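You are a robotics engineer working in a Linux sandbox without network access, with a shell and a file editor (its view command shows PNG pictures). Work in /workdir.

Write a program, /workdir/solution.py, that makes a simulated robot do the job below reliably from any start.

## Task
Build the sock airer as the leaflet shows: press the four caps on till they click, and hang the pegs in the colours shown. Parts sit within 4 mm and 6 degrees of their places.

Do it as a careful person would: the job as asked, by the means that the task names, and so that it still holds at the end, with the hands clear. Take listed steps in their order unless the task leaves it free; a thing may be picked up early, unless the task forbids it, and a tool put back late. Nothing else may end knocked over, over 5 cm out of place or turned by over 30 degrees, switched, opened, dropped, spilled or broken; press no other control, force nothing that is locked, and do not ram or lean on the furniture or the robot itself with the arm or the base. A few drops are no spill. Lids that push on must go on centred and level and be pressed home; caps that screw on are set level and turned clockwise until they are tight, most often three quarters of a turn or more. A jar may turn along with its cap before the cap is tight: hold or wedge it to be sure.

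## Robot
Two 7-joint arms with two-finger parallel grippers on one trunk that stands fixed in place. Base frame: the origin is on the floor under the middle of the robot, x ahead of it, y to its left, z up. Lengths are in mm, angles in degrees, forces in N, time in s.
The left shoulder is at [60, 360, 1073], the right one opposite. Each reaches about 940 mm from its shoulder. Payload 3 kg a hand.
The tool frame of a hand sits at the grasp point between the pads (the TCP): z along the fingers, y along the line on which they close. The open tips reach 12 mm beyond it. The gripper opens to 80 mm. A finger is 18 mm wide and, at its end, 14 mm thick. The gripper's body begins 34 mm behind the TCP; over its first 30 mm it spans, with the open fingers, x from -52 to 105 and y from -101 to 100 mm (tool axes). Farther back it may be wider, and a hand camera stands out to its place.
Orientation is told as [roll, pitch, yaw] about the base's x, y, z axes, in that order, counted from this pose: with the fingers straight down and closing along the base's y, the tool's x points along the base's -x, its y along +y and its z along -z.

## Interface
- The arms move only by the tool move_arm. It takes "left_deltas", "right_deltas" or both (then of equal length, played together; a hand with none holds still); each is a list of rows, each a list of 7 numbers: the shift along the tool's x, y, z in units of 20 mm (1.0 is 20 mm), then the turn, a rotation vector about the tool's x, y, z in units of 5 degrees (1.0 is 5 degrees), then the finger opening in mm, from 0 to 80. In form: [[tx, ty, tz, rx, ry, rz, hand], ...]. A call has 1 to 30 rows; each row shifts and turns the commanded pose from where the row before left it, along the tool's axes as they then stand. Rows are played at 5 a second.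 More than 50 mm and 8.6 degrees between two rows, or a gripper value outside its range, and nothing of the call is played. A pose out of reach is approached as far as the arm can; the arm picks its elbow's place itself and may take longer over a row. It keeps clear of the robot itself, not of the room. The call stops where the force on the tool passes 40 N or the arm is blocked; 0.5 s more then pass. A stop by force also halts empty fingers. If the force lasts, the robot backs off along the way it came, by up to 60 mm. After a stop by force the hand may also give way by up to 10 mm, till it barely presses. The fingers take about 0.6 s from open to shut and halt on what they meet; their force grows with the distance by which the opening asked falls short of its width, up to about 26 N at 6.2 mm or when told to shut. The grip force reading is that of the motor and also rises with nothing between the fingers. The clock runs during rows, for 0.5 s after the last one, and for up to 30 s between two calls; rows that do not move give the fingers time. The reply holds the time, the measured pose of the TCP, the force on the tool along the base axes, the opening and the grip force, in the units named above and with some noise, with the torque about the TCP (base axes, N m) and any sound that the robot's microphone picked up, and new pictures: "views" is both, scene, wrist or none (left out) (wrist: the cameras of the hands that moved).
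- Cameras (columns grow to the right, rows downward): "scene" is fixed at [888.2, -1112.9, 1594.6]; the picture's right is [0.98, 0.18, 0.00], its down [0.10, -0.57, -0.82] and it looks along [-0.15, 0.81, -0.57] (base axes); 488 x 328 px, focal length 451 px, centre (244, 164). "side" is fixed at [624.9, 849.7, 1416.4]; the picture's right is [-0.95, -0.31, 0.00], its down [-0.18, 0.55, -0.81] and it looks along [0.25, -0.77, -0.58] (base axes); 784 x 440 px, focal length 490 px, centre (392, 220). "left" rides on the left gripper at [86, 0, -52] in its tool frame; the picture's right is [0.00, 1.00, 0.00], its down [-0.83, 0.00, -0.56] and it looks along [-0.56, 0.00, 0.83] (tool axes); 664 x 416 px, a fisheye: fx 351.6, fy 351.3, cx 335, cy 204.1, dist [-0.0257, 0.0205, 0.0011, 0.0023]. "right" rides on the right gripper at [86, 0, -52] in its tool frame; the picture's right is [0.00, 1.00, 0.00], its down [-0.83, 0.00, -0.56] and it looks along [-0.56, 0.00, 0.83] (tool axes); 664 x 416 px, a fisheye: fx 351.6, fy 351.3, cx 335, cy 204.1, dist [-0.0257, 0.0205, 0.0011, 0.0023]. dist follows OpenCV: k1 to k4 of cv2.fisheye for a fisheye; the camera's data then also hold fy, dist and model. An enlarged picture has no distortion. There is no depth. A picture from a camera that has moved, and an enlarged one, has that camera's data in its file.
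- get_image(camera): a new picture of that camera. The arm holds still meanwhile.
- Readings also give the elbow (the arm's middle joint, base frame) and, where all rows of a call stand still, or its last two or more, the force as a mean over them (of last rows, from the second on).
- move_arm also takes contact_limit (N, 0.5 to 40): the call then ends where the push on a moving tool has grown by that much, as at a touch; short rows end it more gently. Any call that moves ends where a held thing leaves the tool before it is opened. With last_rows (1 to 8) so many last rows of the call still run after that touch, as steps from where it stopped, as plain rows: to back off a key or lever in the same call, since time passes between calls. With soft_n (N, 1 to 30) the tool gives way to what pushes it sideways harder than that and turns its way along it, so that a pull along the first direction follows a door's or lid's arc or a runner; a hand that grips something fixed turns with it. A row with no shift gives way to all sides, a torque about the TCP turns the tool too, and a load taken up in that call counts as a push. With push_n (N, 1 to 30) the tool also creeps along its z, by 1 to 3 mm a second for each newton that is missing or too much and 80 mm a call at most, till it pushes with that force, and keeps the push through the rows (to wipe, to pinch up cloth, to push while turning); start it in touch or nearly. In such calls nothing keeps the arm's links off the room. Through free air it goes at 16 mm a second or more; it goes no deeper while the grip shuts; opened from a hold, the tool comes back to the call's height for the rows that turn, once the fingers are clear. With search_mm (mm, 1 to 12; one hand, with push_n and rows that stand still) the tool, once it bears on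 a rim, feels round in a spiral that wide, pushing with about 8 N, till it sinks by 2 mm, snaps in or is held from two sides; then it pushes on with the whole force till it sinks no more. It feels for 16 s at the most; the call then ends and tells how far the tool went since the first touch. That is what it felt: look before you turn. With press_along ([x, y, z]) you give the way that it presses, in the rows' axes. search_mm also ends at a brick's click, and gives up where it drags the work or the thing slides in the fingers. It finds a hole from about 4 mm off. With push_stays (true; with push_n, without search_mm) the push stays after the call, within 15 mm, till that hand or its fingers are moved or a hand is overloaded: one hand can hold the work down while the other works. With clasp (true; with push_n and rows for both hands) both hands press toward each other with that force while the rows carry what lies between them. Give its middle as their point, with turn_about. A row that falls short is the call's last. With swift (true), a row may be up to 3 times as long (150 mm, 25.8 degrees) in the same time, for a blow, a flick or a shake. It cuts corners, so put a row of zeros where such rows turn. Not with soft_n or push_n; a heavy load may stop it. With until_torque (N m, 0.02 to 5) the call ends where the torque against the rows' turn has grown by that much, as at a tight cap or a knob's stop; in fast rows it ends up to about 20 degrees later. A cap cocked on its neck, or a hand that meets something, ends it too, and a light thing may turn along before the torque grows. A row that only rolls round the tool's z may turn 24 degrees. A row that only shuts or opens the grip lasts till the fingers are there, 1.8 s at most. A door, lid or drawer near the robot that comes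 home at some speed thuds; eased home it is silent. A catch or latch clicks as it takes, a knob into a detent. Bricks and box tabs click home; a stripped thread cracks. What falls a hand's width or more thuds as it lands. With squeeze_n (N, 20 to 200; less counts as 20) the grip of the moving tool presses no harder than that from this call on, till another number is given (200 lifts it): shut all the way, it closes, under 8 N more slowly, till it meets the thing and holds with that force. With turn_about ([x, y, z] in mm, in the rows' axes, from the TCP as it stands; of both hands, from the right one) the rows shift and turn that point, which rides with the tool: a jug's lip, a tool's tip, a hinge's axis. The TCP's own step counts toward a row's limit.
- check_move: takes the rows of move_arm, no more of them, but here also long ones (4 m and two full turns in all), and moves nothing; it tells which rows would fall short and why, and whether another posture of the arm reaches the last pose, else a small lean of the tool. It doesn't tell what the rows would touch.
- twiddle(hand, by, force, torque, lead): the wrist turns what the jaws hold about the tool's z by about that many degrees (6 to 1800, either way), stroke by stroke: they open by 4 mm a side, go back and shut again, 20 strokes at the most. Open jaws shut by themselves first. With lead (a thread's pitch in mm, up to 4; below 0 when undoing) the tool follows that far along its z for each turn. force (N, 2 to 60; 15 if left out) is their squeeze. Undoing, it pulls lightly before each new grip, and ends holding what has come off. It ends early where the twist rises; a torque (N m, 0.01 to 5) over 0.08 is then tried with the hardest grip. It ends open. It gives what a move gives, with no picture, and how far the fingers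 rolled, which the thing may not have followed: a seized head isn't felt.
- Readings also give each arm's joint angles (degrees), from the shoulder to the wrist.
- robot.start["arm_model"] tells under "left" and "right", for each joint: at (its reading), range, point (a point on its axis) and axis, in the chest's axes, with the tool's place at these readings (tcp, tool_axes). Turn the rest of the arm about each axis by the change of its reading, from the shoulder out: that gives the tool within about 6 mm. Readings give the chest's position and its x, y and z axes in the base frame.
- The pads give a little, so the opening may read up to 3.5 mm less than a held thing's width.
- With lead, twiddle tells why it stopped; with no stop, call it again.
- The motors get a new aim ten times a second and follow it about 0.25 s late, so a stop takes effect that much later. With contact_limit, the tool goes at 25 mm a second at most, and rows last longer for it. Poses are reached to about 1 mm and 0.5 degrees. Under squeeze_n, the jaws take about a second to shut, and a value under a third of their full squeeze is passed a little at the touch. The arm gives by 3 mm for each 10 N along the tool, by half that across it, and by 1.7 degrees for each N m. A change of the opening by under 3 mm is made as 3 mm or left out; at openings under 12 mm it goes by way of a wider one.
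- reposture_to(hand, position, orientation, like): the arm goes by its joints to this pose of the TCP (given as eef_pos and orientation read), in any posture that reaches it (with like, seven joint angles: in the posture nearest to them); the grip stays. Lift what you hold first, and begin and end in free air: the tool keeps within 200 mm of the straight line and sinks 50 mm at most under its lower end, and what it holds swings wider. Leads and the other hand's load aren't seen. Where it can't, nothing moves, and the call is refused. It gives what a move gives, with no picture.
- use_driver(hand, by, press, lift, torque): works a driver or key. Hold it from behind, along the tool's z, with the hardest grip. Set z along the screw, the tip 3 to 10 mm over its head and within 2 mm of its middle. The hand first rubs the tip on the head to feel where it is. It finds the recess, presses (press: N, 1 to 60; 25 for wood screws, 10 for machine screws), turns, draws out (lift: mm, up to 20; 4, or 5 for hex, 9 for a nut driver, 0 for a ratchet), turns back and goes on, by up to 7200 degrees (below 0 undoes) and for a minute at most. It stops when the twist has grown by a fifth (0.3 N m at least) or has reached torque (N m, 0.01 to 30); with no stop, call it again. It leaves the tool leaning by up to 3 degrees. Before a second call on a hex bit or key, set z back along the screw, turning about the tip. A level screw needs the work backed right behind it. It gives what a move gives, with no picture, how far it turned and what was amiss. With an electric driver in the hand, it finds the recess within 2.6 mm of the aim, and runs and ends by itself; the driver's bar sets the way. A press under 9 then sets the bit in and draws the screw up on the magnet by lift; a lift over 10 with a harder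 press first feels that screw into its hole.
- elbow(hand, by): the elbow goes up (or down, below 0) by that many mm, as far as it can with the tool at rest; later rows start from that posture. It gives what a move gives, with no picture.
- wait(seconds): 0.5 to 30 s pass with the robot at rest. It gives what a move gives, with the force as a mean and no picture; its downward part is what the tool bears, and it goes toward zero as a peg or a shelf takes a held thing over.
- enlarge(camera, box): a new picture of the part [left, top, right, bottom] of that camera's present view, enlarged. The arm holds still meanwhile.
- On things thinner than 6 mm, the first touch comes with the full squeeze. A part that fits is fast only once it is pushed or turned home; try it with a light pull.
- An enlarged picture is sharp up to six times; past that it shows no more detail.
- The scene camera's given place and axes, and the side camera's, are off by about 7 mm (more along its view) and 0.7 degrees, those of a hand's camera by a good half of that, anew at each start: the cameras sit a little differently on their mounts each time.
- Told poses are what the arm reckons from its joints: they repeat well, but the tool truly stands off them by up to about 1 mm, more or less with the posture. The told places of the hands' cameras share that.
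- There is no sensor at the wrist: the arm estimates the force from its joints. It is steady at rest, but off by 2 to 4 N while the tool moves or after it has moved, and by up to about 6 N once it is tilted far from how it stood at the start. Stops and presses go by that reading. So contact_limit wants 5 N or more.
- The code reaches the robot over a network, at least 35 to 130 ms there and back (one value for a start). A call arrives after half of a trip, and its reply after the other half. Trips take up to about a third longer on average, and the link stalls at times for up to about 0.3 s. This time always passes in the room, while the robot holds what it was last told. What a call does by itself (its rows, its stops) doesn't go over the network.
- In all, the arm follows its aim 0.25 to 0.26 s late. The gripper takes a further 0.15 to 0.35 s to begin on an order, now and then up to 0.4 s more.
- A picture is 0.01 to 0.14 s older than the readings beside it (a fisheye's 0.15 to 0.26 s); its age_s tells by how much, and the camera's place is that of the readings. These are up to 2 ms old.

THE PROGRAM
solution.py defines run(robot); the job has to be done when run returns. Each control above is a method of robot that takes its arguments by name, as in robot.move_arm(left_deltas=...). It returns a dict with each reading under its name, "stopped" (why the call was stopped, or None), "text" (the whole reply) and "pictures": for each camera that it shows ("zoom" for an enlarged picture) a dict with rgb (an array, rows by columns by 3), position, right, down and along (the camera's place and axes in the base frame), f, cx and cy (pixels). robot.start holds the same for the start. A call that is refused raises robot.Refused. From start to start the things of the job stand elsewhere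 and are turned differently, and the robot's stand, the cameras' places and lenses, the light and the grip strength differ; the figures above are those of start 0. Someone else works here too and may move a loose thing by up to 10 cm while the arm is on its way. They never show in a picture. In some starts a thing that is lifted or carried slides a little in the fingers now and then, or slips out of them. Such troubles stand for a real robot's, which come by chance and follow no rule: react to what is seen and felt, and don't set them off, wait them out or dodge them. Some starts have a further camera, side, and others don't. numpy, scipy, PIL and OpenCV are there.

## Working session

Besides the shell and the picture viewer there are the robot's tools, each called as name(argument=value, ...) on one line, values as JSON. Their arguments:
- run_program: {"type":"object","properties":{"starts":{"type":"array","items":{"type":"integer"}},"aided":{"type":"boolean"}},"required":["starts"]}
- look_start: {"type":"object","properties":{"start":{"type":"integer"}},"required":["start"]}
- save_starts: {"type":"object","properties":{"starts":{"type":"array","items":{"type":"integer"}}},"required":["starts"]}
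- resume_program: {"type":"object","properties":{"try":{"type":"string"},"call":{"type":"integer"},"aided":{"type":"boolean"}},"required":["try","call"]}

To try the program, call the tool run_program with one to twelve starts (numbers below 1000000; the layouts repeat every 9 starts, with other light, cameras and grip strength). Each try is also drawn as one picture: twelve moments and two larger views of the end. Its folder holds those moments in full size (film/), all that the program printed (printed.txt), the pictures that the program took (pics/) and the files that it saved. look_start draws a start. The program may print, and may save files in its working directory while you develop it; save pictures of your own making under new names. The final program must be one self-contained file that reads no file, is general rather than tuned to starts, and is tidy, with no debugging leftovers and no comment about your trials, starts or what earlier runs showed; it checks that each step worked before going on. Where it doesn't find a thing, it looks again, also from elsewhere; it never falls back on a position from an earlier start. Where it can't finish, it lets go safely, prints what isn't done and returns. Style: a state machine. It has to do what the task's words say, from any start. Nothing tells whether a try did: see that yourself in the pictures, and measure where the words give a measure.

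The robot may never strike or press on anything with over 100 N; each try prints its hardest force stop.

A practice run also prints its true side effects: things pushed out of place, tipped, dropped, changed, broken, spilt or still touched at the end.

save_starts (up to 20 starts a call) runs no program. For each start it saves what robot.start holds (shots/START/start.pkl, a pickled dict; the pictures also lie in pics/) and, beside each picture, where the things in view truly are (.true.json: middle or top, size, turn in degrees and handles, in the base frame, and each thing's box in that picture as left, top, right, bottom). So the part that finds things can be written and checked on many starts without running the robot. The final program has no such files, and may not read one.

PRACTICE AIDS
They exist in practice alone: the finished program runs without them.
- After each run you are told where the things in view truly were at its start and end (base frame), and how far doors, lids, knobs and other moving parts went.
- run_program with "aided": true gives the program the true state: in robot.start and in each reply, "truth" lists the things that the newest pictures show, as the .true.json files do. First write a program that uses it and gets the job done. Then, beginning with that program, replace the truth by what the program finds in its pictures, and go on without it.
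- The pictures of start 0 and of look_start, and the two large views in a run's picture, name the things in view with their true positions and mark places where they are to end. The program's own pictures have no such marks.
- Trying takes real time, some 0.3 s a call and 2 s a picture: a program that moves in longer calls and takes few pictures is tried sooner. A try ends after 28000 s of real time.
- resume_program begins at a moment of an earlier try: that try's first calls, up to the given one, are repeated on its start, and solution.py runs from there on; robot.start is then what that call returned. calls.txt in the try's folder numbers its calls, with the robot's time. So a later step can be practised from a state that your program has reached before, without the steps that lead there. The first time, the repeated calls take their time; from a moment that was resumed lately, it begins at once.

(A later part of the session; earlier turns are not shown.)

```bash
cd /workdir/src; cat h_planning.py
```

```text
# --------------------------------------------------------------------------
# Choosing grasps, ways and viewpoints
# --------------------------------------------------------------------------

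TIP_GAP = 1.8        # between the finger tips and what a part rests on
BACKED_OFF = pose_of(-45 * UP)      # the hand comes and goes along its fingers
LIFT = {"leg": 35.0, "rail": 30.0, "bar": 30.0, "cap": 30.0, "peg": 42.0}
SINK = {"leg": SOCKET_TOP - TRAY_FLOOR, "rail": LEG_LENGTH - LEG_SHOULDER, "bar": LEG_LENGTH - LEG_SHOULDER - SLAT,
        "cap": LEG_LENGTH - LEG_SHOULDER - 2 * SLAT, "peg": PEG_NECK}
HOVER = 16.0         # a part is lined up this far above the mouth of its seat
SITE = flat_pose(688, 3, TABLE, 0)        # with the base here, the arms reach every seat
AIRER_BULK = placed_boxes(SITE, [box((-90, 90), (-145, 145), (0, 225))])
JAW_SLACKS = ((12, 0), (6, 4), (3, 10))      # how much wider than a part the fingers open, and at what cost
UNFIT = -1e3


def tip_reach(lean):
    """How high the TCP must be above a surface when the fingers lean by that much."""
    return TIP * abs(np.cos(np.radians(lean))) + FINGER_HALF * abs(np.sin(np.radians(lean))) + TIP_GAP


@dataclass
class Grasp:
    pose: np.ndarray     # the tool in the part's frame
    cost: float
    width: float = None  # of the part there, if that is not its full width


def leaning(lean, camera_high=True):
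    """Tool axes that come down from the +x side, closing along y."""
    return hand_axes(0, lean) if camera_high else hand_axes(180, -lean)


def slat_grasps(leans, offsets):
    return [Grasp(pose_of((offset, 0, tip_reach(lean) - SLAT / 2), hand_axes(0, lean)),
                  0.008 * lean ** 2 + 0.1 * abs(offset) + 2.0 * (lean < 0))
            for lean, offset in itertools.product(leans, offsets)]


def side_grasps(radius, leans, heights):
    """Grasps across a leg or shank; the lean counts from its axis."""
    return [Grasp(pose_of((tip_reach(90 - lean) - radius, 0, height), leaning(lean, camera_high)),
                  0.04 * abs(height - 85) + 0.03 * abs(lean - 65) + camera_high + 5.0 * (abs(height - 85) > 30))
            for lean, height, camera_high in itertools.product(leans, heights, (False, True))]


def knob_grasps(bottom, top):
    """Grasps on a cap or a peg's head, which may stand, lie or be upside down."""
    grasps = []
    for lean, camera_high in itertools.product((0, 10, 20, 30, 40, 50, 60, 70, 90, 120, 135, 180), (True, False)):
        out = tip_reach(90 - lean) - 10 if 45 <= lean <= 135 else 0
        height = bottom + tip_reach(lean) if lean < 90 else top - tip_reach(lean) if lean > 90 else (bottom + top) / 2
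        steep = min(lean, 180 - lean)
        if camera_high or steep:
            grasps.append(Grasp(pose_of((out, 0, height), leaning(lean, camera_high)),
                                0.002 * steep ** 2 + 2.0 * (not camera_high)))
    return grasps


NEAR_MIDDLE = slat_grasps((-30, -15, 0, 10, 20, 30, 40), (-25, 0, 25))
GRASPS = {
    "leg": (side_grasps(8, (50, 55, 65, 75, 90, 100, 110, 120), (60, 75, 85, 100))
            + side_grasps(8, (70, 90, 110), (12, 35, 130, 162))),
    "rail": NEAR_MIDDLE + slat_grasps((-15, 0, 20), (-55, 55)),
    "bar": NEAR_MIDDLE + slat_grasps((-15, 0, 20), (-120, -100, -60, 60, 100, 120)),
    "cap": knob_grasps(1.2, CAP_HEIGHT), "peg": knob_grasps(PEG_NECK, PEG_LENGTH)}

# More grasps for parts in awkward places; they only serve to lay a part down elsewhere.
SPARE_GRASPS = {
    "leg": side_grasps(8, (37, 45, 130, 140), (35, 60, 85, 110, 135, 160)),
    "rail": slat_grasps((-45, 50), (-50, -25, 0, 25, 50)), "bar": slat_grasps((-45, 50), (-90, -45, 0, 45, 90)),
    "cap": [Grasp(pose_of(CAP_HEIGHT / 2 * UP, turn(X, 90)) @ grasp.pose, grasp.cost + 2)
            for grasp in side_grasps(10, (40, 60, 90, 120, 140), (0,))],
    "peg": [Grasp(grasp.pose, grasp.cost, 11.8) for grasp in side_grasps(6, (38, 50, 70, 90, 110, 130, 142), (20, 38, 54))]}
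SKEWS = (0, 25, -25, 50, -50)       # jaws that shut askew turn a lying part into line


def is_lying(kind, pose):
    return kind in ("rail", "bar") or abs(pose[2, 2]) < 0.77


def twists(kind, pose):
    """The turns of a part about itself that change nothing, and leave a way in for the grasps."""
    up = pose[2, :3]
    if kind in ("rail", "bar"):
        return np.array([pose_of(axes=turn(X, heading((up[2], -up[1]))) @ turn(UP, angle)) for angle in (0, 180)])
    angles = (heading(up),) if is_lying(kind, pose) else range(0, 360, 90 if kind == "leg" else 15)
    return np.array([pose_of(axes=turn(UP, angle)) for angle in angles])


def spread(tools, points):
    return points @ tools[..., :3, :3].swapaxes(-1, -2) + tools[..., None, :3, 3]


def ball_room(centres, radii, obstacles):
    """The least gap between any of the balls and the obstacles or the table."""
    return (np.minimum(obstacles.distance(centres), centres[..., 2] - TABLE) - radii).min(-1)


def hand_balls(opening, held=None):
    """The hand and what it holds, with some air round the palm."""
    items = [finger_balls(opening), PALM_BALLS + (0, 0, 0, 3)]
    return np.vstack(items if held is None else items + [balls(held, 0)])


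def hand_room(tools, opening, obstacles, held=None):
    bulk = hand_balls(opening, held)
    return ball_room(spread(tools, bulk[:, :3]), bulk[:, 3], obstacles)


def arm_room(arm, joints, obstacles):
    return ball_room(arm.kinematics.arm_balls(joints), arm.kinematics.link_balls[:, 3] + 5, obstacles)


def rate(arm, tools, opening, obstacles, rise, roomy=0.0):
    """Marks for working at these tool poses (UNFIT where the arm cannot), and the postures there.

    The hand has to get there from above, both straight down and along its fingers.
    """
    tools = np.asarray(tools)
    marks, postures = np.full(len(tools), UNFIT), np.zeros((len(tools), 7))
    wrists = spread(tools, np.array([[0, 0, -210.0]]))[:, 0]
    keep = np.flatnonzero((np.linalg.norm(wrists - arm.kinematics.shoulder, axis=1) < 790) & (tools[:, 2, 2] < 0.05))
    keep = keep[hand_room(tools[keep], opening, obstacles) > roomy - 0.5]
    back, room = tools @ BACKED_OFF, np.full(len(tools), np.inf)
    stages = [raised(tools, 6), (raised(tools, 6) + back) / 2, back]
    for stage in stages + [raised(poses, by) for by in (30, 65, 100, 135, 170) for poses in (tools, back)]:
        room[keep] = np.minimum(room[keep], hand_room(stage[keep], opening, obstacles))
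        keep = keep[room[keep] > 0.3]
    if len(keep):
        joints, margins = arm.kinematics.solve(tools[keep])
        for stage in (raised(tools, rise), back):
            margins = np.minimum(margins, arm.kinematics.solve(stage[keep], joints, 12)[1])
        elbow_room = arm_room(arm, joints, obstacles)       # the arm may settle in a posture a little unlike this
        room = np.minimum(room[keep], elbow_room)
        quality = (4 * np.sqrt(np.clip(margins, 0, 16)) + 6 * np.sqrt(np.clip(room, 0, 7))
                   - 0.2 * np.clip(35 - elbow_room, 0, 35))
        marks[keep], postures[keep] = np.where((margins > 0) & (room > 0.3), quality, UNFIT), joints
    return marks, postures


def seconds_between(a, b):
    """Roughly how long the arm needs between postures, in seconds."""
    return (np.abs(a - b) / (40, 40, 60, 40, 70, 50, 45)).max(-1)


@dataclass
class Holds:
    """The ways of one arm to hold a part at one pose, by grasp and twist."""
    grasps: list
    twists: np.ndarray
    marks: np.ndarray
    postures: np.ndarray
    openings: np.ndarray
    span: float          # the least opening at which the fingers pass the part

    def best(self):
        return self.marks.max(1)

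    @property
    def costs(self):
        return np.array([grasp.cost for grasp in self.grasps])


def holds_at(arm, kind, pose, grasps, obstacles, rise, skew=0):
    grips = np.array([grasp.pose for grasp in grasps])[:, None]
    tools = pose @ twists(kind, pose) @ grips
    tools[..., :3, :3] = turn(UP, skew) @ tools[..., :3, :3]
    in_line, size = tools @ inverse(grips), tools.shape[:2]
    width = (SHAPES[kind].width + 2 * FINGER_HALF * abs(np.sin(np.radians(skew)))) / np.cos(np.radians(skew))
    marks, postures, openings = np.full(size, UNFIT), np.zeros((*size, 7)), np.zeros(size)
    for slack, cost in JAW_SLACKS:
        if marks.max() < 27:
            tried, tried_postures = rate(arm, tools.reshape(-1, 4, 4), width + slack, obstacles, rise)
            better = tried.reshape(size) - cost > marks
            marks[better], postures[better] = tried[better.ravel()] - cost, tried_postures[better.ravel()]
            openings[better] = width + slack
    if skew:
        marks[obstacles.distance(spread(in_line, SHAPES[kind].core)).min(-1) < 4] = UNFIT
    return Holds(grasps, inverse(pose) @ in_line, marks, postures, openings, width)


@dataclass
class Transfer:
    """A part's way from where it lies to its seat (with a job) or to a spot on the table."""
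    mark: float
    arm: Arm
    part: Part
    grasp: Grasp
    first_twist: np.ndarray
    last_twist: np.ndarray
    first_opening: float
    last_opening: float
    span: float
    job: Job = None
    spot: np.ndarray = None
    origin: np.ndarray = None
    layings: int = 0     # how often the part was to be put down after a setback

    @property
    def pick(self):
        return self.part.pose @ self.first_twist @ self.grasp.pose


def best_transfer(arm, part, first, last, costs):
    """The best grasp that suits both ends, or None."""
    marks = first.marks[:, :, None] + last.marks[:, None, :] - np.asarray(costs)[:, None, None]
    marks -= seconds_between(first.postures[:, :, None], last.postures[:, None, :])
    marks -= 0.5 * seconds_between(first.postures, arm.joints)[:, :, None]
    g, a, b = np.unravel_index(np.argmax(marks), marks.shape)
    if marks[g, a, b] < UNFIT / 2:
        return None
    return Transfer(marks[g, a, b], arm, part, first.grasps[g], first.twists[g, a], last.twists[g, b],
                    first.openings[g, a], last.openings[g, b], first.span)


def suits_seat(kind, grasp):
    """A slat has to be held near its middle, and the other parts so that the camera looks down on the seat."""
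    if kind == "leg":
        return 0 < place(inverse(grasp.pose), -25 * UP)[0] < 80 and 55 < grasp.pose[2, 3] < 105
    if kind in ("cap", "peg"):
        return grasp.pose[2, 0] > -0.55
    return abs(grasp.pose[0, 3]) < 30


def seat_costs(kind, grasps):
    return [grasp.cost if suits_seat(kind, grasp) else 1e4 for grasp in grasps]


def top(transfers):
    return max(filter(None, transfers), key=lambda transfer: transfer.mark, default=None)


class Planner:
    def __init__(self, scene, arms):
        self.scene, self.arms = scene, arms
        self.failed_picks = []      # tool poses at which a grasp went wrong

    def picks(self, arm, part, grasps, skew=0, more=()):
        obstacles = Boxes(self.scene.boxes(part) + list(more))
        holds = holds_at(arm, part.kind, part.pose, grasps, obstacles, LIFT[part.kind], skew)
        tools = part.pose @ holds.twists @ np.array([grasp.pose for grasp in grasps])[:, None]
        for failed in self.failed_picks:
            is_near = np.linalg.norm((tools - failed)[..., :3, 3], axis=-1) < 18
            holds.marks[is_near & (np.abs(tools[..., :3, 1] @ failed[:3, 1]) > 0.94)] = UNFIT
        return holds

    def seats(self, arm, job, *without):
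        obstacles = Boxes(self.scene.boxes(*without))
        return holds_at(arm, job.kind, self.scene.goal(job), GRASPS[job.kind], obstacles, SINK[job.kind] + HOVER)

    def can_work_at(self, arm, tool, rise):
        return rate(arm, [tool], arm.opening, Boxes(self.scene.boxes(arm.load)), rise)[0][0] > UNFIT

    def direct(self, job, parts):
        """The best way to bring one of these parts straight to the job's seat."""
        grasps, found = GRASPS[job.kind], []
        for arm in self.arms:
            last = self.seats(arm, job)
            if last.best().max() > UNFIT:
                found += [best_transfer(arm, part, self.picks(arm, part, grasps), last, seat_costs(job.kind, grasps))
                          for part in parts]
        transfer = top(found)
        if transfer:
            transfer.job = job
        return transfer

    def roomiest_opening(self, transfer):
        """The opening that keeps the fingers farthest from both the part and its neighbours."""
        obstacles, rooms = Boxes(self.scene.boxes(transfer.part)), {}
        for slack in (3, 6, 9, 12):
            fingers = finger_balls(transfer.span + slack)
            room = (obstacles.distance(place(transfer.pick, fingers[:, :3])) - fingers[:, 3]).min()
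            rooms[transfer.span + slack] = min(slack / 2, room)
        opening = max(rooms, key=rooms.get)
        if rooms[opening] < -0.5:
            raise Trouble(f"there is no room for the fingers beside the {transfer.part.kind}")
        return opening

    def lift_for(self, part):
        """How far the part has to be lifted to come clear of what it lies on or in; 0 if it lies under something."""
        if not part.askew:
            return LIFT[part.kind]
        obstacles, rises = Boxes(self.scene.boxes(part)), np.arange(0, 260, 6)
        rooms = np.array([obstacles.distance(part.skin + rise * UP).min() for rise in rises])
        if part.kind != "peg" and rooms.min() < min(rooms[0], 0) - 3:
            return 0
        return rises[np.argmax((rooms > 10) & (rises >= LIFT[part.kind]))] or LIFT[part.kind]

    def easing(self, part):
        """The motion that levels a slat which hangs on a leg's pin, where it would jam."""
        if part.kind in ("rail", "bar"):
            holes = place(part.pose, np.outer((1, -1), (part.shape.length / 2 - 13) * X))
            legs = Boxes([item for leg in self.scene.fitted if leg.kind == "leg" for item in leg.boxes])
            for hole in sorted(holes[legs.distance(holes) < 1], key=lambda hole: -hole[2]):
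                return pose_of(hole, Rotation.align_vectors(UP, part.pose[:3, 2])[0].as_matrix()) @ pose_of(-hole)
        return np.eye(4)

    def spots(self, part, resting, obstacles, near):
        """Free places on the table for a part, the roomy and near ones first."""
        yaws = (0,) if part.kind in ("cap", "peg") and abs(resting[2, 2]) > 0.9 else range(0, 360, 30)
        yaws = [yaw for yaw in yaws if yaw < 180 or part.kind not in ("rail", "bar")]
        places = grid(np.arange(630, 880, 35), np.arange(-595, 600, 35), yaws)
        poses = np.array([flat_pose(x, y, TABLE, yaw) @ resting for x, y, yaw in places])
        skins = spread(poses, part.shape.skin[:: 1 + len(part.shape.skin) // 40])
        room = np.minimum(self.scene.ground[cells_of(skins)].min(1), obstacles.distance(skins).min(1))
        costs = np.linalg.norm(places[:, :2] - near[:2], axis=1) / 80 - np.minimum(room, 45) / 6
        costs += np.maximum(places[:, 0] - 780, 0) / 30
        order = [k for k in np.argsort(costs) if room[k] > 14]
        return poses[order], costs[order]

    def onward(self, job):
        """For each arm, the marks of the grasps at the job's seat once the base is at its site."""
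        with self.scene.airer_at(SITE):
            return {arm: self.seats(arm, job, *self.scene.loose).best() - seat_costs(job.kind, GRASPS[job.kind])
                    for arm in self.arms}

    def relay(self, job, parts, keep_out=()):
        """The best way to lay one of these parts down where it can be taken on to the job's seat."""
        kind = job.kind
        onward = self.onward(job)
        attempts = [(GRASPS[kind], 0)] + [(GRASPS[kind] + SPARE_GRASPS[kind], skew) for skew in SKEWS]
        for grasps, skew in attempts:
            firsts = [(arm, part, self.picks(arm, part, grasps, skew))
                      for arm in self.arms for part in parts if not skew or is_lying(kind, part.pose)]
            firsts.sort(key=lambda item: -(item[2].best() - item[2].costs).max())
            for (arm, part, first), resting in itertools.product(firsts[:3], LAID_DOWN[kind]):
                obstacles = Boxes(self.scene.boxes(part) + list(keep_out))
                transfer = self.by_way_of(arm, part, first, resting, obstacles, onward)
                if transfer:
                    return transfer
        return None

    def best_at_spots(self, arm, kind, spots, grasps, marks, obstacles):
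        """For each spot, the best total of the arm's better grasps, which come with these marks."""
        turns = twists(kind, spots[0])
        turns, grips = turns[:: 1 + len(turns) // 8, None], np.array([grasp.pose for grasp in grasps])
        opening = SHAPES[kind].width + 12
        possible = hand_room(spots[0] @ turns @ grips, opening, Boxes([])).max(0) > 0
        chosen = [g for g in np.argsort(-marks) if marks[g] > UNFIT / 2 and possible[g]][:8]
        if not chosen:
            return np.full(len(spots), UNFIT)
        tools = spots[:, None, None] @ turns @ grips[chosen]
        there, _ = rate(arm, tools.reshape(-1, 4, 4), opening, obstacles, LIFT[kind])
        return (there.reshape(tools.shape[:3]) + marks[chosen]).max((1, 2))

    def by_way_of(self, arm, part, first, resting, obstacles, onward):
        kind, marks = part.kind, first.best() - first.costs
        if marks.max() < UNFIT / 2:
            return None
        spots, spot_costs = self.spots(part, resting, obstacles, part.centre)
        settling = np.eye(4) if resting[2, 2] > 0.9 else inverse(resting) @ toppled(kind, resting, 0)
        totals = np.full(len(spots), UNFIT)
        perfect = marks.max() + max(later.max() for later in onward.values()) + 60
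        for start in range(0, min(len(spots), 600), 50):
            batch = slice(start, start + 50)
            totals[batch] = self.best_at_spots(arm, kind, spots[batch], first.grasps, marks, obstacles)
            if totals[batch].max() > UNFIT / 2:
                settled = spots[batch] @ settling
                totals[batch] += np.max([self.best_at_spots(other, kind, settled, GRASPS[kind], later, obstacles)
                                         for other, later in onward.items()], axis=0)
            if totals.max() > perfect - 2 - start / 25:
                break
        if not len(spots) or totals.max() < UNFIT / 2:
            return None
        spot = spots[np.argmax(totals - spot_costs)]
        last = holds_at(arm, kind, spot, first.grasps, obstacles, LIFT[kind])
        transfer = best_transfer(arm, part, first, last, first.costs)
        if transfer:
            transfer.spot = spot
        return transfer

    def landing(self, arm, part, tool, held, opening, keep_out):
        """The transfer that lays down a part which is held so: level if the grasp allows it, else as it is."""
        first = Holds([Grasp(inverse(held) @ tool, 0)], inverse(part.pose) @ held[None, None], np.zeros((1, 1)),
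                      arm.joints[None, None], np.full((1, 1), opening), part.shape.width)
        lowest = min(place(held, part.shape.corners)[:, 2].min(), place(tool, finger_balls(0)[:, :3])[:, 2].min() - 4)
        as_held = shifted(held, -np.r_[place(held, part.shape.centre)[:2], lowest])
        obstacles, onward = Boxes(self.scene.boxes(part) + keep_out + AIRER_BULK), self.onward(self.scene.job_for(part))
        transfers = (self.by_way_of(arm, part, first, resting, obstacles, onward)
                     for resting in (*LAID_DOWN[part.kind], as_held))
        return next(filter(None, transfers), None)

    def viewpoint(self, point, distance, arms, hiding, yaws=range(0, 360, 30)):
        """An arm and a pose from which its camera sees the point from about that far."""
        obstacles, choices = Boxes(self.scene.boxes()), []
        angles = grid(yaws, (-15, 0, 15, 30), (1, 1.3, 1.7))
        for arm in arms:
            aims = [arm.mount[:3, 3] + share * distance * unit(arm.mount[:3, 2] + 0.1 * X) for share in angles[:, 2]]
            tools = np.array([pose_of(point, hand_axes(yaw, lean)) @ pose_of(-aim)
                              for (yaw, lean, _), aim in zip(angles, aims)])
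            marks, postures = rate(arm, tools, arm.opening, obstacles, 0, roomy=12)
            marks -= seconds_between(postures, arm.joints) + 12 * angles[:, 2] + 4 * arm.parked
            for k in np.argsort(-marks)[:12]:
                hidden = Boxes(hiding).hide(place(tools[k], arm.mount[:3, 3]), point + ring(10, 0, count=6)).mean()
                choices.append((marks[k] - 40 * hidden, arm, tools[k]))
        mark, arm, tool = max(choices, key=lambda choice: choice[0])
        if mark < UNFIT / 2:
            raise Trouble("there is no place to look from")
        return arm, tool

    def route(self, arm, target):
        """A clear way for the hand, with what it holds, to the target."""
        for wanted, steps_aside in ((28, False), (14, False), (14, True), (5, True)):
            ends = [self.out_from_under(arm, pose) if steps_aside else pose for pose in (arm.pose, target)]
            way = self.arc(arm, *ends, wanted)
            if way:
                return [ends[0], *way, ends[1], target]
        raise Trouble(f"there is no clear way for the {arm.name} arm")

    def out_from_under(self, arm, pose):
        """The pose a clear step aside from which the hand has the most room to rise."""
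        obstacles = Boxes(self.scene.boxes(arm.load))
        steps = np.array([0 * X] + [by * direction(angle) for by in (25, 70) for angle in range(0, 360, 45)])
        poses = np.array([shifted(pose, step) for step in steps])
        aside, up = (np.array([hand_room(stage, arm.opening, obstacles, arm.held) for stage in stages]).min(0)
                     for stages in ([shifted(poses, -share * steps) for share in np.linspace(0, 1, 8)],
                                    [raised(poses, rise) for rise in range(0, 250, 15)]))
        is_open = (aside > min(aside[0] - 0.5, 3)) & (arm.kinematics.solve(poses)[1] > 0)
        return poses[np.argmax(np.where(is_open, np.minimum(up, 40) - np.linalg.norm(steps, axis=1) / 10, UNFIT))]

    def arc(self, arm, start, end, wanted):
        """A way that rises, swings over as the joints would and sinks again, with the wanted room; or None."""
        kinematics, obstacles = arm.kinematics, Boxes(self.scene.boxes(arm.load))
        (posture, _), end_margins = kinematics.solve([end, start], [kinematics.first_guess(end[None])[0], arm.joints])
        shares = np.linspace(0, 1, int(np.clip(seconds_between(arm.joints, posture) * 8, 6, 40)))
        postures = arm.joints + shares[:, None] * (posture - arm.joints)
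        curve = kinematics.links(postures)[-1] @ kinematics.tool
        curve = np.array([between(start @ inverse(curve[0]) @ pose, end @ inverse(curve[-1]) @ pose, share)
                          for pose, share in zip(curve, shares)])

        def room(poses):
            return hand_room(np.array(poses), arm.opening, obstacles, arm.held)

        def free_rises(pose):
            rises = np.arange(0, 250, 10)
            rooms = room([raised(pose, rise) for rise in rises])
            free = np.minimum.accumulate(rooms) > min(rooms[0] - 0.5, 3, wanted - 5)
            return [rise for rise, ok in zip(rises, free) if ok and rise in (0, 30, 60, 100, 160, 240)]

        def is_clear(poses, gap):
            from_ends = np.linalg.norm(np.array(poses)[:, None, :3, 3] - [start[:3, 3], end[:3, 3]], axis=2)
            return np.all(room(poses) >= np.minimum(gap, (end_rooms - 1 + 0.2 * from_ends).min(1)))

        def cost(first, last, hump, draw_in):
            """Short ways are best, and those that keep a load over the table."""
            margins = self.scene.ground[cells_of(curve[:, :3, 3] - np.outer(draw_in * bulge, X))]
            return first + last + 0.8 * hump + 2.5 * abs(draw_in) + 20 * bool(arm.load) * max(25 - margins.min(), 0)

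        end_rooms, bulge = room([start, end]), 4 * shares * (1 - shares)
        ways = grid(free_rises(start), free_rises(end), (0, 40, 90, 160), (0, 70, 150, -40, -80))
        for first, last, hump, draw_in in sorted(ways, key=lambda way: cost(*way)):
            way = curve.copy()
            way[:, 2, 3] += first + (last - first) * shares + hump * bulge
            way[:, 0, 3] -= draw_in * bulge
            if is_clear(way, wanted) and is_clear(paced(list(way), 12, 3), 0.8 * wanted):
                joints, margins = kinematics.solve(way, postures, 10)
                if margins.min() > min(end_margins[1], 0) - 3 and arm_room(arm, joints[1:], obstacles).min() > 0:
                    return list(way)
        return None

    def swivel_on(self, arm, way, onward):
        """Where on its way the arm should swing its elbow, and through which postures, to get by and on.

        The elbow's place depends on all that the arm did before, and may be far from the easy one.
        """
        kinematics, obstacles = arm.kinematics, Boxes(self.scene.boxes(arm.load))
        path = way + paced([way[-1], *onward], 15, 3) if onward else way

        def comfort(postures, margins):
            rooms = arm_room(arm, postures.reshape(-1, 7), obstacles).reshape(margins.shape)
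            return np.minimum(rooms, 30 + 4 * np.minimum(margins, 0))

        postures, margins = kinematics.along(arm.joints[None], path)
        comforts = comfort(postures, margins)[:, 0]
        free = np.minimum(hand_room(np.array(way), arm.opening, obstacles, arm.held), comforts[:len(way)] + 10)
        tight = np.flatnonzero((comforts < 10) & (np.arange(len(path)) > np.argmax(free > 20)))
        if not len(tight) or free.max() <= 20:
            return 0, []
        stop = np.argmax(np.minimum(free[:tight[0]], 60))
        swivels, margins = kinematics.swivels(postures[stop, 0], path[stop])
        later = comfort(*kinematics.along(swivels.reshape(-1, 7), path[stop:])).min(0).reshape(margins.shape)
        marks = np.minimum(np.minimum.accumulate(comfort(swivels, margins)), later).clip(None, 18) - np.c_[:len(swivels)]
        count, side = np.unravel_index(np.argmax(marks), marks.shape)
        return (stop, list(swivels[:count + 1, side])) if marks.max() > comforts[stop:].min() + 3 else (0, [])

    def laying_aside(self, parts, keep_out=()):
        """The way to lay the first of these parts that can be lifted on a free spot, or None."""
        transfers = (self.relay(self.scene.job_for(part), [part], [*keep_out, *AIRER_BULK])
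                     for part in parts if self.lift_for(part))
        return next(filter(None, transfers), None)

    def caps_shut_in(self):
        """The caps that the built airer would leave no room to grasp."""
        return [part for part in self.scene.loose if part.kind == "cap"
                and max(self.picks(arm, part, GRASPS["cap"], more=AIRER_BULK).marks.max() for arm in self.arms) < 24]
```

```bash
cd /workdir/src; cat f_finding.py e_arm.py
```

```text
# --------------------------------------------------------------------------
# Finding the parts on the table
# --------------------------------------------------------------------------

CELL = 2.5
MAP_CORNER = np.array([470.0, -720.0])
MAP_SIZE = (264, 576)
MAP_CELLS = MAP_CORNER + CELL * np.moveaxis(np.indices(MAP_SIZE), 0, -1)
FLAT = (10, 10, 0.01, 0.01, 0.01, 6)       # the freedom of a part that lies on the table
FREE = (10, 10, 10, 8, 8, 8)
ACROSS = (5, 5, 1.5, 2, 2, 4)              # in a camera's axes
UPRIGHT = (10, 10, 0.01, 0.01, 0.01, 0.01)
LEANING = (10, 10, 0.01, 1, 1, 0.01)       # a peg has play in the block


def cells_of(points):
    """The map's row and column under each point."""
    cells = np.rint((np.asarray(points)[..., :2] - MAP_CORNER) / CELL).astype(int)
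    return tuple(np.moveaxis(np.clip(cells, 0, np.subtract(MAP_SIZE, 1)), -1, 0))


class Sight:
    """A view's tones, and how far it sees before the hand or a known thing is in the way."""

    def __init__(self, view, blockers):
        self.view, self.tone = view, view.tone_image(0.7)
        self.pixels = np.dstack(np.meshgrid(*[np.arange(1, n, 3) for n in view.size]))
        self.rays = view.rays(self.pixels)
        self.range = self.range_to(view.hand + list(blockers))

    def range_to(self, boxes):
        hits = Boxes(boxes).first_hit(self.view.eye, self.rays.reshape(-1, 3), 1.5)
        return hits.reshape(self.rays.shape[:2]).astype(np.float32)

    def at(self, image, pixels):
        """The nearest values in an image of any scale."""
        columns, rows = np.moveaxis(np.clip((pixels + 0.5) / self.view.size, 0, 0.9999), -1, 0)
        return image[(rows * image.shape[0]).astype(int), (columns * image.shape[1]).astype(int)]

    def sees(self, points, pixels):
        in_front = np.linalg.norm(points - self.view.eye, axis=-1) < self.at(self.range, pixels) + 2
        return in_front & self.view.frames(pixels, 1)

    def weight(self, points, pixels):
        """How much this view's word counts at these points."""
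        offsets = self.view.eye - points
        return self.sees(points, pixels) * (400 * np.maximum(offsets[..., 2], 0) / np.sum(offsets ** 2, axis=-1)) ** 3


class TableMap:
    """The table as seen from straight above, put together from several views."""

    def __init__(self, views, blockers=()):
        self.views, self.blockers = views, list(blockers)
        self.sights = [Sight(view, blockers) for view in views]
        self.levels = {}
        self.seen = self.weight() > 1e-3
        self.bare = opened(self.seen & (self.colour("table", TABLE) > 0.3), 9)
        if not self.bare.any():
            raise Trouble("the table is not in view")
        _, labels = cv2.connectedComponents(opened(self.bare | ~self.seen, 5))
        self.bare &= labels == np.bincount(labels[self.bare > 0]).argmax()
        self.table = cv2.fillConvexPoly(np.zeros(MAP_SIZE, np.uint8), cv2.convexHull(cv2.findNonZero(self.bare)), 1)

    def level(self, z):
        """For each view, the tones on this level and how much they count."""
        if z not in self.levels:
            points = np.dstack([MAP_CELLS, np.full(MAP_SIZE, z)])
            self.levels[z] = []
            for sight in self.sights:
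                pixels = sight.view.pixels(points)
                tone, weight = sight.view.sample(pixels, sight.tone), sight.weight(points, pixels)
                self.levels[z].append((tone, weight.astype(np.float32)))
        return self.levels[z]

    def weight(self, z=TABLE):
        return sum(weight for _, weight in self.level(z))

    def colour(self, name, z):
        return sum(likeness(tone, name) * weight for tone, weight in self.level(z)) / (self.weight(z) + 1e-9)

    def guesses(self, kind, colour, resting, count):
        """The poses at which the part's footprint best covers its colour."""
        corners = place(resting, SHAPES[kind].corners)
        standing = kind == "peg" and resting[2, 2] > 0.9
        level = TABLE + (corners[:, 2].max() - 8 if standing else min(corners[:, 2].max() * 0.6, 10))
        picture = self.colour(colour, round(level)).astype(np.float32)
        reach = int(np.linalg.norm(corners[:, :2], axis=1).max() / CELL) + 7
        is_round = kind in ("cap", "peg") and abs(resting[2, 2]) > 0.9
        yaws = [0] if is_round else np.arange(-90, 90, min(30, 180 / round(reach / 1.4)))
        scores = []
        for yaw in yaws:
            hull = cv2.convexHull(np.rint(16 * (corners @ turn(UP, yaw).T / CELL + reach)[:, 1::-1]).astype(np.int32))
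            inside = cv2.fillConvexPoly(np.zeros((2 * reach + 1,) * 2, np.uint8), hull, 1, shift=4)
            away, depth = (cv2.distanceTransform(mask, cv2.DIST_L2, 3) for mask in (1 - inside, inside))
            core, fringe = depth > 1.2, (away > 1.5) & (away < 4.5)
            scores.append(cv2.filter2D(picture, -1, core / core.sum() - fringe / fringe.sum(), borderType=0))
        best, which = np.max(scores, axis=0) * self.table, np.argmax(scores, axis=0)
        peaks = np.argwhere((best == cv2.dilate(best, np.ones((9, 9), np.uint8))) & (best > 0.2))
        peaks = sorted(map(tuple, peaks), key=lambda cell: -best[cell])[:count]
        ends = (0,) if is_round or kind in ("base", "rail", "bar") else (0, 180)
        return [flat_pose(*MAP_CELLS[cell], TABLE, yaws[which[cell]] + end) @ resting for cell in peaks for end in ends]

    def sight_weights(self, part):
        """How well each view shows the part."""
        return np.array([sight.weight(part.skin, sight.view.pixels(part.skin)).mean() for sight in self.sights])

    def examine(self, part, reach=7.0):
        """Fits the part in the views that show it well, and marks how sure it is, from 0 to 1."""
        weights = np.sqrt(self.sight_weights(part))
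        chosen = [k for k in np.argsort(-weights)[:2] if weights[k] >= 0.4 * weights.max()]
        fits = [refit(part, self.views[k], reach, self.blockers) for k in chosen]
        marks = [(fit.support + coverage(self.views[k], visible_shape(part), fit.pose, part.colour, self.blockers)) / 2
                 for k, fit in zip(chosen, fits)]
        weights = weights[chosen] * [fit.seen for fit in fits] + 1e-9
        part.pose = fits[int(np.argmax(marks * weights))].pose
        return np.average(marks, weights=weights)

    def find(self, kind, colour, count, resting):
        """Parts of this kind with their marks; false ones may be among them."""
        parts = [Part(kind, colour, guess) for guess in self.guesses(kind, colour, resting, count + 4)]
        return [(part, self.examine(part)) for part in parts]

    def cloud(self, colour, known):
        """The points in space that have this colour in every view that shows them, known parts aside."""
        cells, heights = MAP_CELLS[::2, ::2][self.table[::2, ::2] > 0], TABLE + np.arange(4, 240, 6)
        points = np.c_[np.repeat(cells, len(heights), axis=0), np.tile(heights, len(cells))]
        votes = np.zeros(len(points), int)
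        inner = cv2.erode(self.table, np.ones((9, 9), np.uint8), borderValue=0)
        for sight in self.sights:
            pixels = sight.view.pixels(points)
            alike = cv2.dilate(opened(likeness(sight.tone, colour) > 0.3, 3), np.ones((3, 3), np.uint8))
            on_table = sight.view.on_level(sight.pixels, TABLE)
            telling = inner[cells_of(on_table)] & (sight.range_to(known) > 2e3)
            seen = sight.sees(points, pixels)
            keep = (sight.at(alike, pixels) > 0) | ~seen
            points, votes = points[keep], (votes + (seen & sight.at(telling, pixels)))[keep]
        return points[votes >= 2]

    def free_guesses(self, kind, points):
        """Poses of a part along the line that runs through most of these points."""
        if len(points) < 5:
            return []
        shape, chance = SHAPES[kind], np.random.default_rng(0)
        points = chance.permutation(points)[:1500]
        starts, ends = chance.choice(points, (2, 600))
        ways, offsets = unit(ends - starts), points - ((starts + ends) / 2)[:, None]
        along = np.einsum("kna,ka->kn", offsets, ways)
        within = (np.sum(offsets ** 2, axis=2) - along ** 2 < (shape.width / 2 + 3) ** 2) & (np.abs(along) < shape.length / 2)
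        inliers = points[within[np.argmax(within.sum(1) * np.any(ways, axis=1))]]
        if len(inliers) < 5:
            return []
        centre = inliers.mean(0)
        way = np.linalg.svd(inliers - centre, full_matrices=False)[2][0]
        along = (points - centre) @ way
        along = along[np.sum((points - centre) ** 2, axis=1) - along ** 2 < (shape.width / 2 + 3) ** 2]
        low, high = np.percentile(along[np.abs(along) < shape.length], (1, 99))
        middles = {round(at / 8) * 8 for at in (low + shape.length / 2, (low + high) / 2, high - shape.length / 2)}
        level = turn(UP, heading(way)) @ turn(Y, angle_between(way, UP) - 90)
        spins = ([turn(X, roll) for roll in (0, -35, 35, 90)] if kind in ("rail", "bar") else
                 [turn(UP, end) @ turn(X, roll) for end in (0, 180) for roll in ((0, 45) if kind == "leg" else (0,))])
        return [pose_of(centre + middle * way, level @ spin @ LYING[kind][:3, :3]) @ pose_of(-shape.centre)
                for middle in middles for spin in spins]

    def examine_in_space(self, part, slack):
        """Fits the part in its best views at once, which tells its height too, and marks it."""
        weights = self.sight_weights(part)
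        views = [self.views[k] for k in np.argsort(-weights)[:4] if weights[k] > 0.05 * weights.max()]
        if len(views) < 2:
            return 0.0 if part.askew else self.examine(part)
        shape = visible_shape(part)
        part.pose = fit_shape([(view, shape) for view in views], part.colour, part.pose, slack, 10,
                              blockers=self.blockers).pose
        fits = [fit_shape([(view, shape)], part.colour, part.pose, (0.5, 0.5, 0.5, 0.2, 0.2, 0.2), 1.5,
                          blockers=self.blockers) for view in views]
        marks = [fit.support + coverage(view, shape, part.pose, part.colour, self.blockers) for view, fit in zip(views, fits)]
        return np.average(marks, weights=[fit.seen + 1e-9 for fit in fits]) / 2

    def shadiest_spot(self, base, things):
        """The spot on the tray's floor where its even light is most broken, these things aside, and how much."""
        xs, ys = (np.arange(3 - half, half - 3, 2) for half in TRAY_HALF)
        points = place(base.pose, grid(xs, ys, (TRAY_FLOOR + CAP_HEIGHT / 2,))).reshape(len(xs), len(ys), 3)
        total = weights = 0
        for sight in self.sights:
            pixels = sight.view.pixels(points)
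            tone = sight.view.sample(pixels, sight.tone)
            clear = (sight.at(sight.range_to(things + sight.view.hand), pixels) > 2e3) & sight.view.frames(pixels, 2)
            clear = cv2.erode((clear & (likeness(tone, "teal") > 0.5)).astype(np.float32), np.ones((3, 3)))
            light = np.exp(tone[..., 2] / 2)
            detail = blurred(light, clear, 1) - blurred(light, clear, 2.5)
            for axis in (1, 0):       # the rims cast straight shadows
                detail -= np.ma.median(np.ma.array(detail, mask=clear == 0), axis, keepdims=True).filled(0)
            weight = clear * np.sqrt(sight.weight(points, pixels))
            total, weights = total + weight * np.log1p(blurred(np.abs(detail), clear, 2) / 0.0012), weights + weight
        shading = blurred(total / (weights + 1e-9), weights / (np.median(weights) + 1e-9), 2.5, 0.1)
        return points.reshape(-1, 3)[shading.argmax()], shading.max()

    def share_of(self, colour, points):
        """How much of this colour the views show at these points."""
        alike, total = 0.0, 1e-3
        for sight in self.sights:
            pixels = sight.view.pixels(points)
            weights = sight.weight(points, pixels)
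            alike, total = alike + weights @ likeness(sight.at(sight.tone, pixels), colour), total + weights.sum()
        return alike / total

    def ground(self):
        """How far each cell is from the table's edge or the leaflet, and boxes round the leaflet."""
        light = sum(tone[..., 2] * weight for tone, weight in self.level(TABLE)) > 0
        _, labels = cv2.connectedComponents(opened(self.table & self.seen & ~self.bare, 17))
        walls = []
        for label in np.flatnonzero(np.bincount(labels[light], minlength=1)[1:] * CELL ** 2 > 12000) + 1:
            cells = MAP_CELLS[labels == label]
            for y in np.arange(cells[:, 1].min(), cells[:, 1].max(), 50):
                xs = cells[np.abs(cells[:, 1] - y - 25) <= 25, 0]
                walls.append(box((xs.min(), xs.max() + 100), (y, y + 50), (TABLE, TABLE + LEAFLET_HEIGHT)))
        to_walls = Boxes(walls).distance(np.dstack([MAP_CELLS, np.full(MAP_SIZE, TABLE + 50)]))
        return np.clip(to_walls, 0, CELL * cv2.distanceTransform(self.table, cv2.DIST_L2, 5)), walls


def opened(mask, size):
    return cv2.morphologyEx(mask.astype(np.uint8), cv2.MORPH_OPEN, np.ones((size, size), np.uint8))


def blurred(image, weights, width, doubt=1e-3):
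    return cv2.GaussianBlur(image * weights, (0, 0), width) / (cv2.GaussianBlur(weights, (0, 0), width) + doubt)


def commonest_tone(view):
    """The tone that most of the table has in this view."""
    points = grid(np.arange(600, 960, 8), np.arange(-550, 550, 8), (TABLE,))
    pixels = view.pixels(points)
    found = tones(view.sample(pixels[view.frames(pixels) & ~Boxes(view.hand).hide(view.eye, points, 2)]))
    tone = np.median(found, axis=0)
    for _ in range(3):
        tone = np.median(found[np.linalg.norm(found[:, :2] - tone[:2], axis=1) < 0.15], axis=0)
    return tone


def visible_shape(part):
    return PEG_ABOVE_BLOCK if part.in_block else part.shape


def refit(part, view, reach, blockers=()):
    """Fits a loose part in one view, near where it is thought to be."""
    sights = [(view, visible_shape(part))]
    if part.askew:
        return fit_shape(sights, part.colour, part.pose, ACROSS, reach, view.pose[:3, :3], blockers=blockers)
    if part.in_block:
        head = (PEG_NECK + PEG_LENGTH) / 2 * UP
        fit = fit_shape(sights, part.colour, part.pose, LEANING, reach, pivot=place(part.pose, head), blockers=blockers)
        return replace(fit, pose=shifted(part.pose, place(fit.pose, head) - place(part.pose, head)))
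    slack = UPRIGHT if part.kind == "cap" and abs(part.pose[2, 2]) > 0.9 else FLAT
    lengthwise = turn(UP, heading(part.pose[:3, part.shape.axis]))
    return fit_shape(sights, part.colour, part.pose, slack, reach, lengthwise, blockers=blockers)


def refit_closely(part, view, blockers):
    """Fits a part before it is grasped, and tries the poses that are easily mistaken for its own."""
    as_known, poses = refit(part, view, 7, blockers), []
    if part.kind == "cap":
        foot = part.centre - CAP_HEIGHT / 2 * UP if part.askew else (*part.centre[:2], TABLE)
        poses = [flat_pose(*foot, yaw) @ resting
                 for resting in RESTING["cap"] for yaw in range(0, 360, 360 if abs(resting[2, 2]) > 0.9 else 30)]
    elif part.kind != "peg" and as_known.firm[0] < 0.5:
        poses = [shifted(as_known.pose, by * as_known.pose[:3, part.shape.axis]) for by in range(-105, 110, 14)]

    def merit(fit):
        return fit.seen * (fit.support - 0.6)

    best = max([refit(replace(part, pose=pose), view, 5, blockers) for pose in poses], key=merit, default=as_known)
    return best if merit(best) > merit(as_known) + 4 and best.good(0.7) else as_known


def overlap(a, b):
    """The larger share of either part that lies in the other."""
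    return max(np.mean(Boxes(p.boxes).distance(q.core) < 2.5) for p, q in ((a, b), (b, a)))


def block_round(pegs):
    """The peg block, as a box round the pegs that stand in it."""
    centre, size, yaw = cv2.minAreaRect(np.array([peg.pose[:2, 3] for peg in pegs], np.float32))
    half = np.r_[np.array(size) / 2 + BLOCK_MARGIN, BLOCK_HEIGHT / 2]
    return [(flat_pose(*centre, TABLE + BLOCK_HEIGHT / 2, yaw), half)]


# --------------------------------------------------------------------------
# Reading the leaflet
# --------------------------------------------------------------------------

def plan_windows(view):
    """Windows round the teal patches on paper, the largest first: one is the plan from above."""
    tone = view.tone_image()
    paper = likeness(tone, "white") > 0.3
    _, _, stats, _ = cv2.connectedComponentsWithStats(opened(likeness(tone, "teal") > 0.5, 3))
    windows = []
    for left, top, width, height, area in sorted(stats[1:], key=lambda row: -row[4]):
        middle, half = np.array([left + width / 2, top + height / 2]), 0.85 * max(width, height) + 8
        low, high = np.maximum(middle - half, 0).astype(int), np.minimum(middle + half, view.size).astype(int)
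        if area > 80 and paper[low[1]:high[1], low[0]:high[0]].mean() > 0.3:
            windows.append((*low, *high))
    return windows[:3]


def read_plan(view):
    """Each bar's peg colours from left to right, if this view shows the plan; else None."""
    tone = view.tone_image(1.5)
    inked = opened(tone[..., 2] < np.percentile(tone[..., 2], 85) - 0.35, 7)
    _, labels = cv2.connectedComponents(inked)
    label = labels[view.size[1] // 2, view.size[0] // 2]
    if not label:
        return None
    pixels = np.argwhere(labels == label)[::5, ::-1].astype(np.float32)
    rays = view.rays(pixels)
    up_and_left = np.c_[np.arcsin(rays[:, 2]), np.arctan2(rays[:, 1], rays[:, 0])]
    signs = grid((1, -1), (1, -1))
    corners = pixels[np.argmax(up_and_left / up_and_left.std(0) @ signs.T, axis=0)]
    onto = cv2.getPerspectiveTransform((signs * (TRAY_HALF - 3)).astype(np.float32), corners)

    def colour_at(x, y):
        spots = cv2.perspectiveTransform(ring(4, 0, (x, y), 8)[None, :, :2], onto)[0]
        found = np.median(view.sample(spots, tone), axis=0)
        return max(COLOURS, key=lambda name: likeness(found, name))

    rows = {row: [colour_at(x, y) for y in PEG_HOLES] for row, x in ROWS.items()}
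    has_caps = all(colour_at(x, y) == "teal" for x, y in signs * (SOCKET_X, SOCKET_Y))
    return rows if has_caps and set(rows["far"] + rows["near"]) <= set(PEG_COLOURS) else None


# --------------------------------------------------------------------------
# Driving an arm
# --------------------------------------------------------------------------

ROW_SHIFT, ROW_TURN, MOST_ROWS = 42.0, 8.0, 30
IN_HAND = (4, 0.4, 4, 0.7, 6, 0.7)      # the freedom of a held part, in the tool's axes
SLIDES = sorted(grid((0, -6, 6), (0, 6), (0, -8, 8, -18, 18)), key=np.linalg.norm)
LENGTHWISE = {"leg": range(-72, 49, 6), "rail": range(-102, 103, 6), "bar": range(-144, 145, 6)}       # longer slides
FACING_CAMERA = turn(Y, -59)            # axes in the tool's frame whose z runs from the camera to the TCP


def between(start, end, share):
    change = Rotation.from_matrix(start[:3, :3].T @ end[:3, :3]).as_rotvec()
    return pose_of(start[:3, 3] + share * (end[:3, 3] - start[:3, 3]),
                   start[:3, :3] @ Rotation.from_rotvec(share * change).as_matrix())


def paced(path, step, turning=ROW_TURN):
    """Cuts a path into rows of at most that step, which start and end gently."""
    spans = [max(shift / step, angle / turning, 1e-6) for shift, angle in map(apart, path, path[1:])]
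    run = np.r_[0, np.cumsum(spans)]
    speeds = np.ones(max(1, int(np.ceil(run[-1]))))
    if step > 15:
        speeds = np.r_[0.5, speeds[1:], 0.6, 0.25]
    poses = []
    for at in np.cumsum(speeds) / speeds.sum() * run[-1]:
        k = min(np.searchsorted(run, at), len(spans)) - 1
        poses.append(between(path[k], path[k + 1], (at - run[k]) / spans[k]))
    return poses


def picture_pose(picture):
    axes = np.c_[picture["right"], picture["down"], picture["along"]]
    return pose_of(picture["position"], Rotation.from_matrix(axes).as_matrix())


def swung_to_tip(view, colour, pose, jaws):
    """Swings a held peg about the line of the jaws till its tip lies where its colour ends.

    Also tells whether the tip shows beside the head; None if it ought to, and does not.
    """
    head = place(pose, (PEG_NECK + PEG_LENGTH) / 2 * UP)
    tip = pose[:3, 3] + 2.5 * unit(np.cross(pose[:3, 2], jaws)) + np.outer(np.linspace(-4, 4, 9), jaws)
    swings = np.linspace(-30, 30, 241)
    tips = np.array([head + (tip - head) @ turn(jaws, swing).T for swing in swings])
    beside = np.cross(head - view.eye, unit(tips[:, 4] - view.eye)) @ jaws
    coloured = likeness(view.sample(view.pixels(tips), view.tone_image(0.7)), colour).max(1)
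    end = np.argmax(np.cumsum(np.where(beside > 0, coloured, 1) - PEG_FADE[colour]))
    if beside[end] < 13.5:
        return pose, False if beside[swings == 0] < 16 else None
    swing = swings[end] * min(1, abs(swings[end]) / 4)       # a slight swing is mostly blur
    return pose_of(head, turn(jaws, swing)) @ pose_of(-head) @ pose, True


class Arm:
    """One arm with its hand and the camera on it."""

    def __init__(self, robot, name):
        self.robot, self.name, self.side = robot, name, 1 if name == "left" else -1
        chest = pose_of(robot.start["chest position"], np.array(robot.start["chest axes"]).T)
        self.kinematics = Kinematics(robot.start["arm_model"][name], chest, -self.side)
        self.clicked = self.popped = False
        self.read(robot.start)
        self.asked = self.opening
        picture = robot.start["pictures"].get(name) or self.snap()
        self.mount = inverse(self.pose) @ picture_pose(picture)         # the camera, as told
        self.mount_error, self.calibrated = np.eye(4), False
        self.table_tone = np.zeros(3)
        self.load, self.hold, self.span = None, None, 0.0               # a held part, its place and width in the hand

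    @property
    def parking(self):
        return pose_of((430, self.side * 480, 1080), hand_axes(0))

    @property
    def parked(self):
        return apart(self.pose, self.parking)[0] < 30

    @property
    def held(self):
        return place(self.hold, self.load.shape.skin) if self.load else None

    def read(self, reply):
        name = self.name
        axes = Rotation.from_euler("xyz", reply[name + "_orientation"], degrees=True).as_matrix()
        self.pose = pose_of(reply[name + "_eef_pos"], axes @ FINGERS_DOWN)
        self.joints = np.array(reply[name + "_joint angles"], float)
        self.opening = reply[name + "_grip_width"]
        heard = str(reply.get("heard"))
        self.clicked |= "click" in heard or "snap" in heard
        self.popped |= "pop" in heard
        return reply

    def follow(self, path, step=ROW_SHIFT, rest=0, opening=None, turning=ROW_TURN, **options):
        """Plays a path from the present pose, then sets the fingers and rests; gives the last reply."""
        poses = [self.pose] + paced([self.pose] + list(path), step, turning)
        rows = []
        for before, after in zip(poses, poses[1:]):
            change = inverse(before) @ after
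            turning = Rotation.from_matrix(change[:3, :3]).as_rotvec(degrees=True)
            rows.append([*change[:3, 3] / 20, *turning / 5, self.still_row()[6]])
        self.asked = self.asked if opening is None else opening
        return self.play(rows + [self.still_row()] * rest, **options)

    def still_row(self):
        return [0.0] * 6 + [float(np.clip(self.asked, 0, 80))]

    def play(self, rows, **options):
        for chunk in np.array_split(np.array(rows), -(-len(rows) // MOST_ROWS)):
            reply = self.read(self.robot.move_arm(**{self.name + "_deltas": chunk.tolist()}, **options))
            if reply["stopped"]:
                break
        if self.load:
            self.load.pose = self.pose @ self.hold
        return reply

    def go(self, *path, step=ROW_SHIFT, rest=0, opening=None):
        """A move through free air, which has to arrive."""
        stopped = self.follow(path, step, rest, opening)["stopped"]
        self.check_load()
        shift, angle = apart(self.pose, path[-1])
        if stopped or shift > 20 or angle > 5:
            raise Trouble(f"the {self.name} arm did not arrive: {stopped or 'out of reach'}")

    def swivel(self, postures):
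        """Swings the elbow through these postures, with the tool staying where it is."""
        angles = Rotation.from_matrix(self.pose[:3, :3] @ FINGERS_DOWN).as_euler("xyz", degrees=True)
        here = dict(hand=self.name, position=self.pose[:3, 3].tolist(), orientation=angles.tolist())
        with suppress(self.robot.Refused):
            for posture in postures:
                self.read(self.robot.reposture_to(**here, like=posture.tolist()))

    def settle(self, pose, tolerance=0.5):
        for _ in range(3):
            shift, angle = apart(self.pose, pose)
            if shift < tolerance and angle < tolerance:
                break
            self.go(pose, step=10)

    def feel(self, pose, limit=8.0, step=5.0):
        """Moves slowly till there or till something pushes back; gives the reply."""
        reply = self.follow([pose], step, contact_limit=limit)
        self.check_load()
        return reply

    def thread(self, way, limit):
        """Feels along a winding way, on from its nearest pose; tells whether it got to the end."""
        nearest = np.argmin([np.dot(apart(self.pose, pose), (1, 3)) for pose in way])
        self.follow(way[nearest:], step=5, turning=2, contact_limit=limit)
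        return apart(self.pose, way[-1])[0] < 4

    def press(self, limits):
        """Presses straight down, harder each time, till something clicks."""
        for limit in limits:
            if not self.clicked:
                self.feel(raised(self.pose, -40), limit, step=1.5)

    def grip(self, opening, rest=1):
        self.asked = opening
        return self.play([self.still_row()] * rest)

    def holds(self, width):
        return width - 4.5 < self.opening < width + 1.5

    def still_holds(self):
        return self.opening > 0.4 * self.span

    def check_load(self):
        if self.load and not self.still_holds():
            raise Trouble(f"the {self.load.kind} has slipped from the {self.name} hand")

    def snap(self):
        return self.robot.get_image(camera=self.name)["pictures"][self.name]

    def view_of(self, picture):
        told = pose_of(place(self.pose, self.mount[:3, 3]), picture_pose(picture)[:3, :3])
        camera = self.pose @ self.mount_error @ inverse(self.pose) @ told
        return View(picture, camera, self.table_tone, placed_boxes(self.pose, hand_boxes(self.opening)))

    def look(self):
        view = self.view_of(self.snap())
        self.check_load()
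        return view

    def enlarge(self, corners):
        reply = self.robot.enlarge(camera=self.name, box=[int(v) for v in corners])
        return self.view_of(reply["pictures"]["zoom"])

    def calibrate(self):
        """Finds how the camera really sits, from pictures of the fingers at two openings."""
        sights = []
        for opening in (30, 80):
            self.grip(opening, rest=3)
            sights.append((View(self.snap(), self.mount, np.zeros(3)), finger_shape(self.opening)))
        frame, eye = self.mount[:3, :3], self.mount[:3, 3]
        fits = [fit_shape(sights, None, pose_of(frame @ guess), (2.5, 2.5, 4, 0.25, 0.25, 0.25), 3, frame, eye)
                for guess in grid((0, -3, 3), (0, -3, 3), (0, -5, 5))]
        best = max(fits, key=lambda fit: fit.support)
        self.calibrated = best.good(0.6)
        if self.calibrated:
            self.mount_error = inverse(best.pose)

    def fit_load(self, view, guess, blockers):
        load, axes, tcp = self.load, self.pose[:3, :3], self.pose[:3, 3]
        if load.kind != "peg":
            return fit_shape([(view, load.shape)], load.colour, guess, IN_HAND, 4, axes, tcp, blockers)
        # A peg points away from the camera, so its edges tell little of its swing and its distance.
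        swung, shows = swung_to_tip(view, load.colour, guess, axes[:, 1])
        if shows is None:
            return Fit(guess)
        slack = (4, 0.4, 0.05 if shows else 4, 0.7, 0.01, 0.7)
        fit = fit_shape([(view, load.shape)], load.colour, swung, slack, 4, axes @ FACING_CAMERA, tcp, blockers)
        return replace(fit, pose=swung_to_tip(view, load.colour, fit.pose, axes[:, 1])[0])

    def find_load(self, view, blockers):
        """Sees how the held part really sits between the fingers; small slides are the likelier."""
        load, found = self.load, []
        for dx, dz, swing in SLIDES:
            fit = self.fit_load(view, self.pose @ pose_of((dx, 0, dz), turn(Y, swing)) @ self.hold, blockers)
            shift, angle = apart(fit.pose @ inverse(self.hold), self.pose)
            found.append((fit.support * fit.good(0) - min(0.03 * shift + 0.015 * angle, 0.2), fit))
            if found[-1][0] > 0.8:
                break
        _, best = max(found, key=lambda item: item[0])
        if load.kind in LENGTHWISE and best.firm[0] < 0.2:       # no end shows where it should
            way = -best.pose[:3, load.shape.axis]
            fits = {by: self.fit_load(view, shifted(best.pose, by * way), blockers) for by in LENGTHWISE[load.kind]}
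            sunk = 1e-3 * (load.kind == "leg")       # a leg's foot may be out of sight in its socket
            best = fits[max(fits, key=lambda by: fits[by].support + sunk * by)]
        if not best.good(0.45):
            load.askew = True
            raise Trouble(f"the {load.kind} sits badly in the {self.name} hand")
        load.pose, self.hold = best.pose, inverse(self.pose) @ best.pose
```

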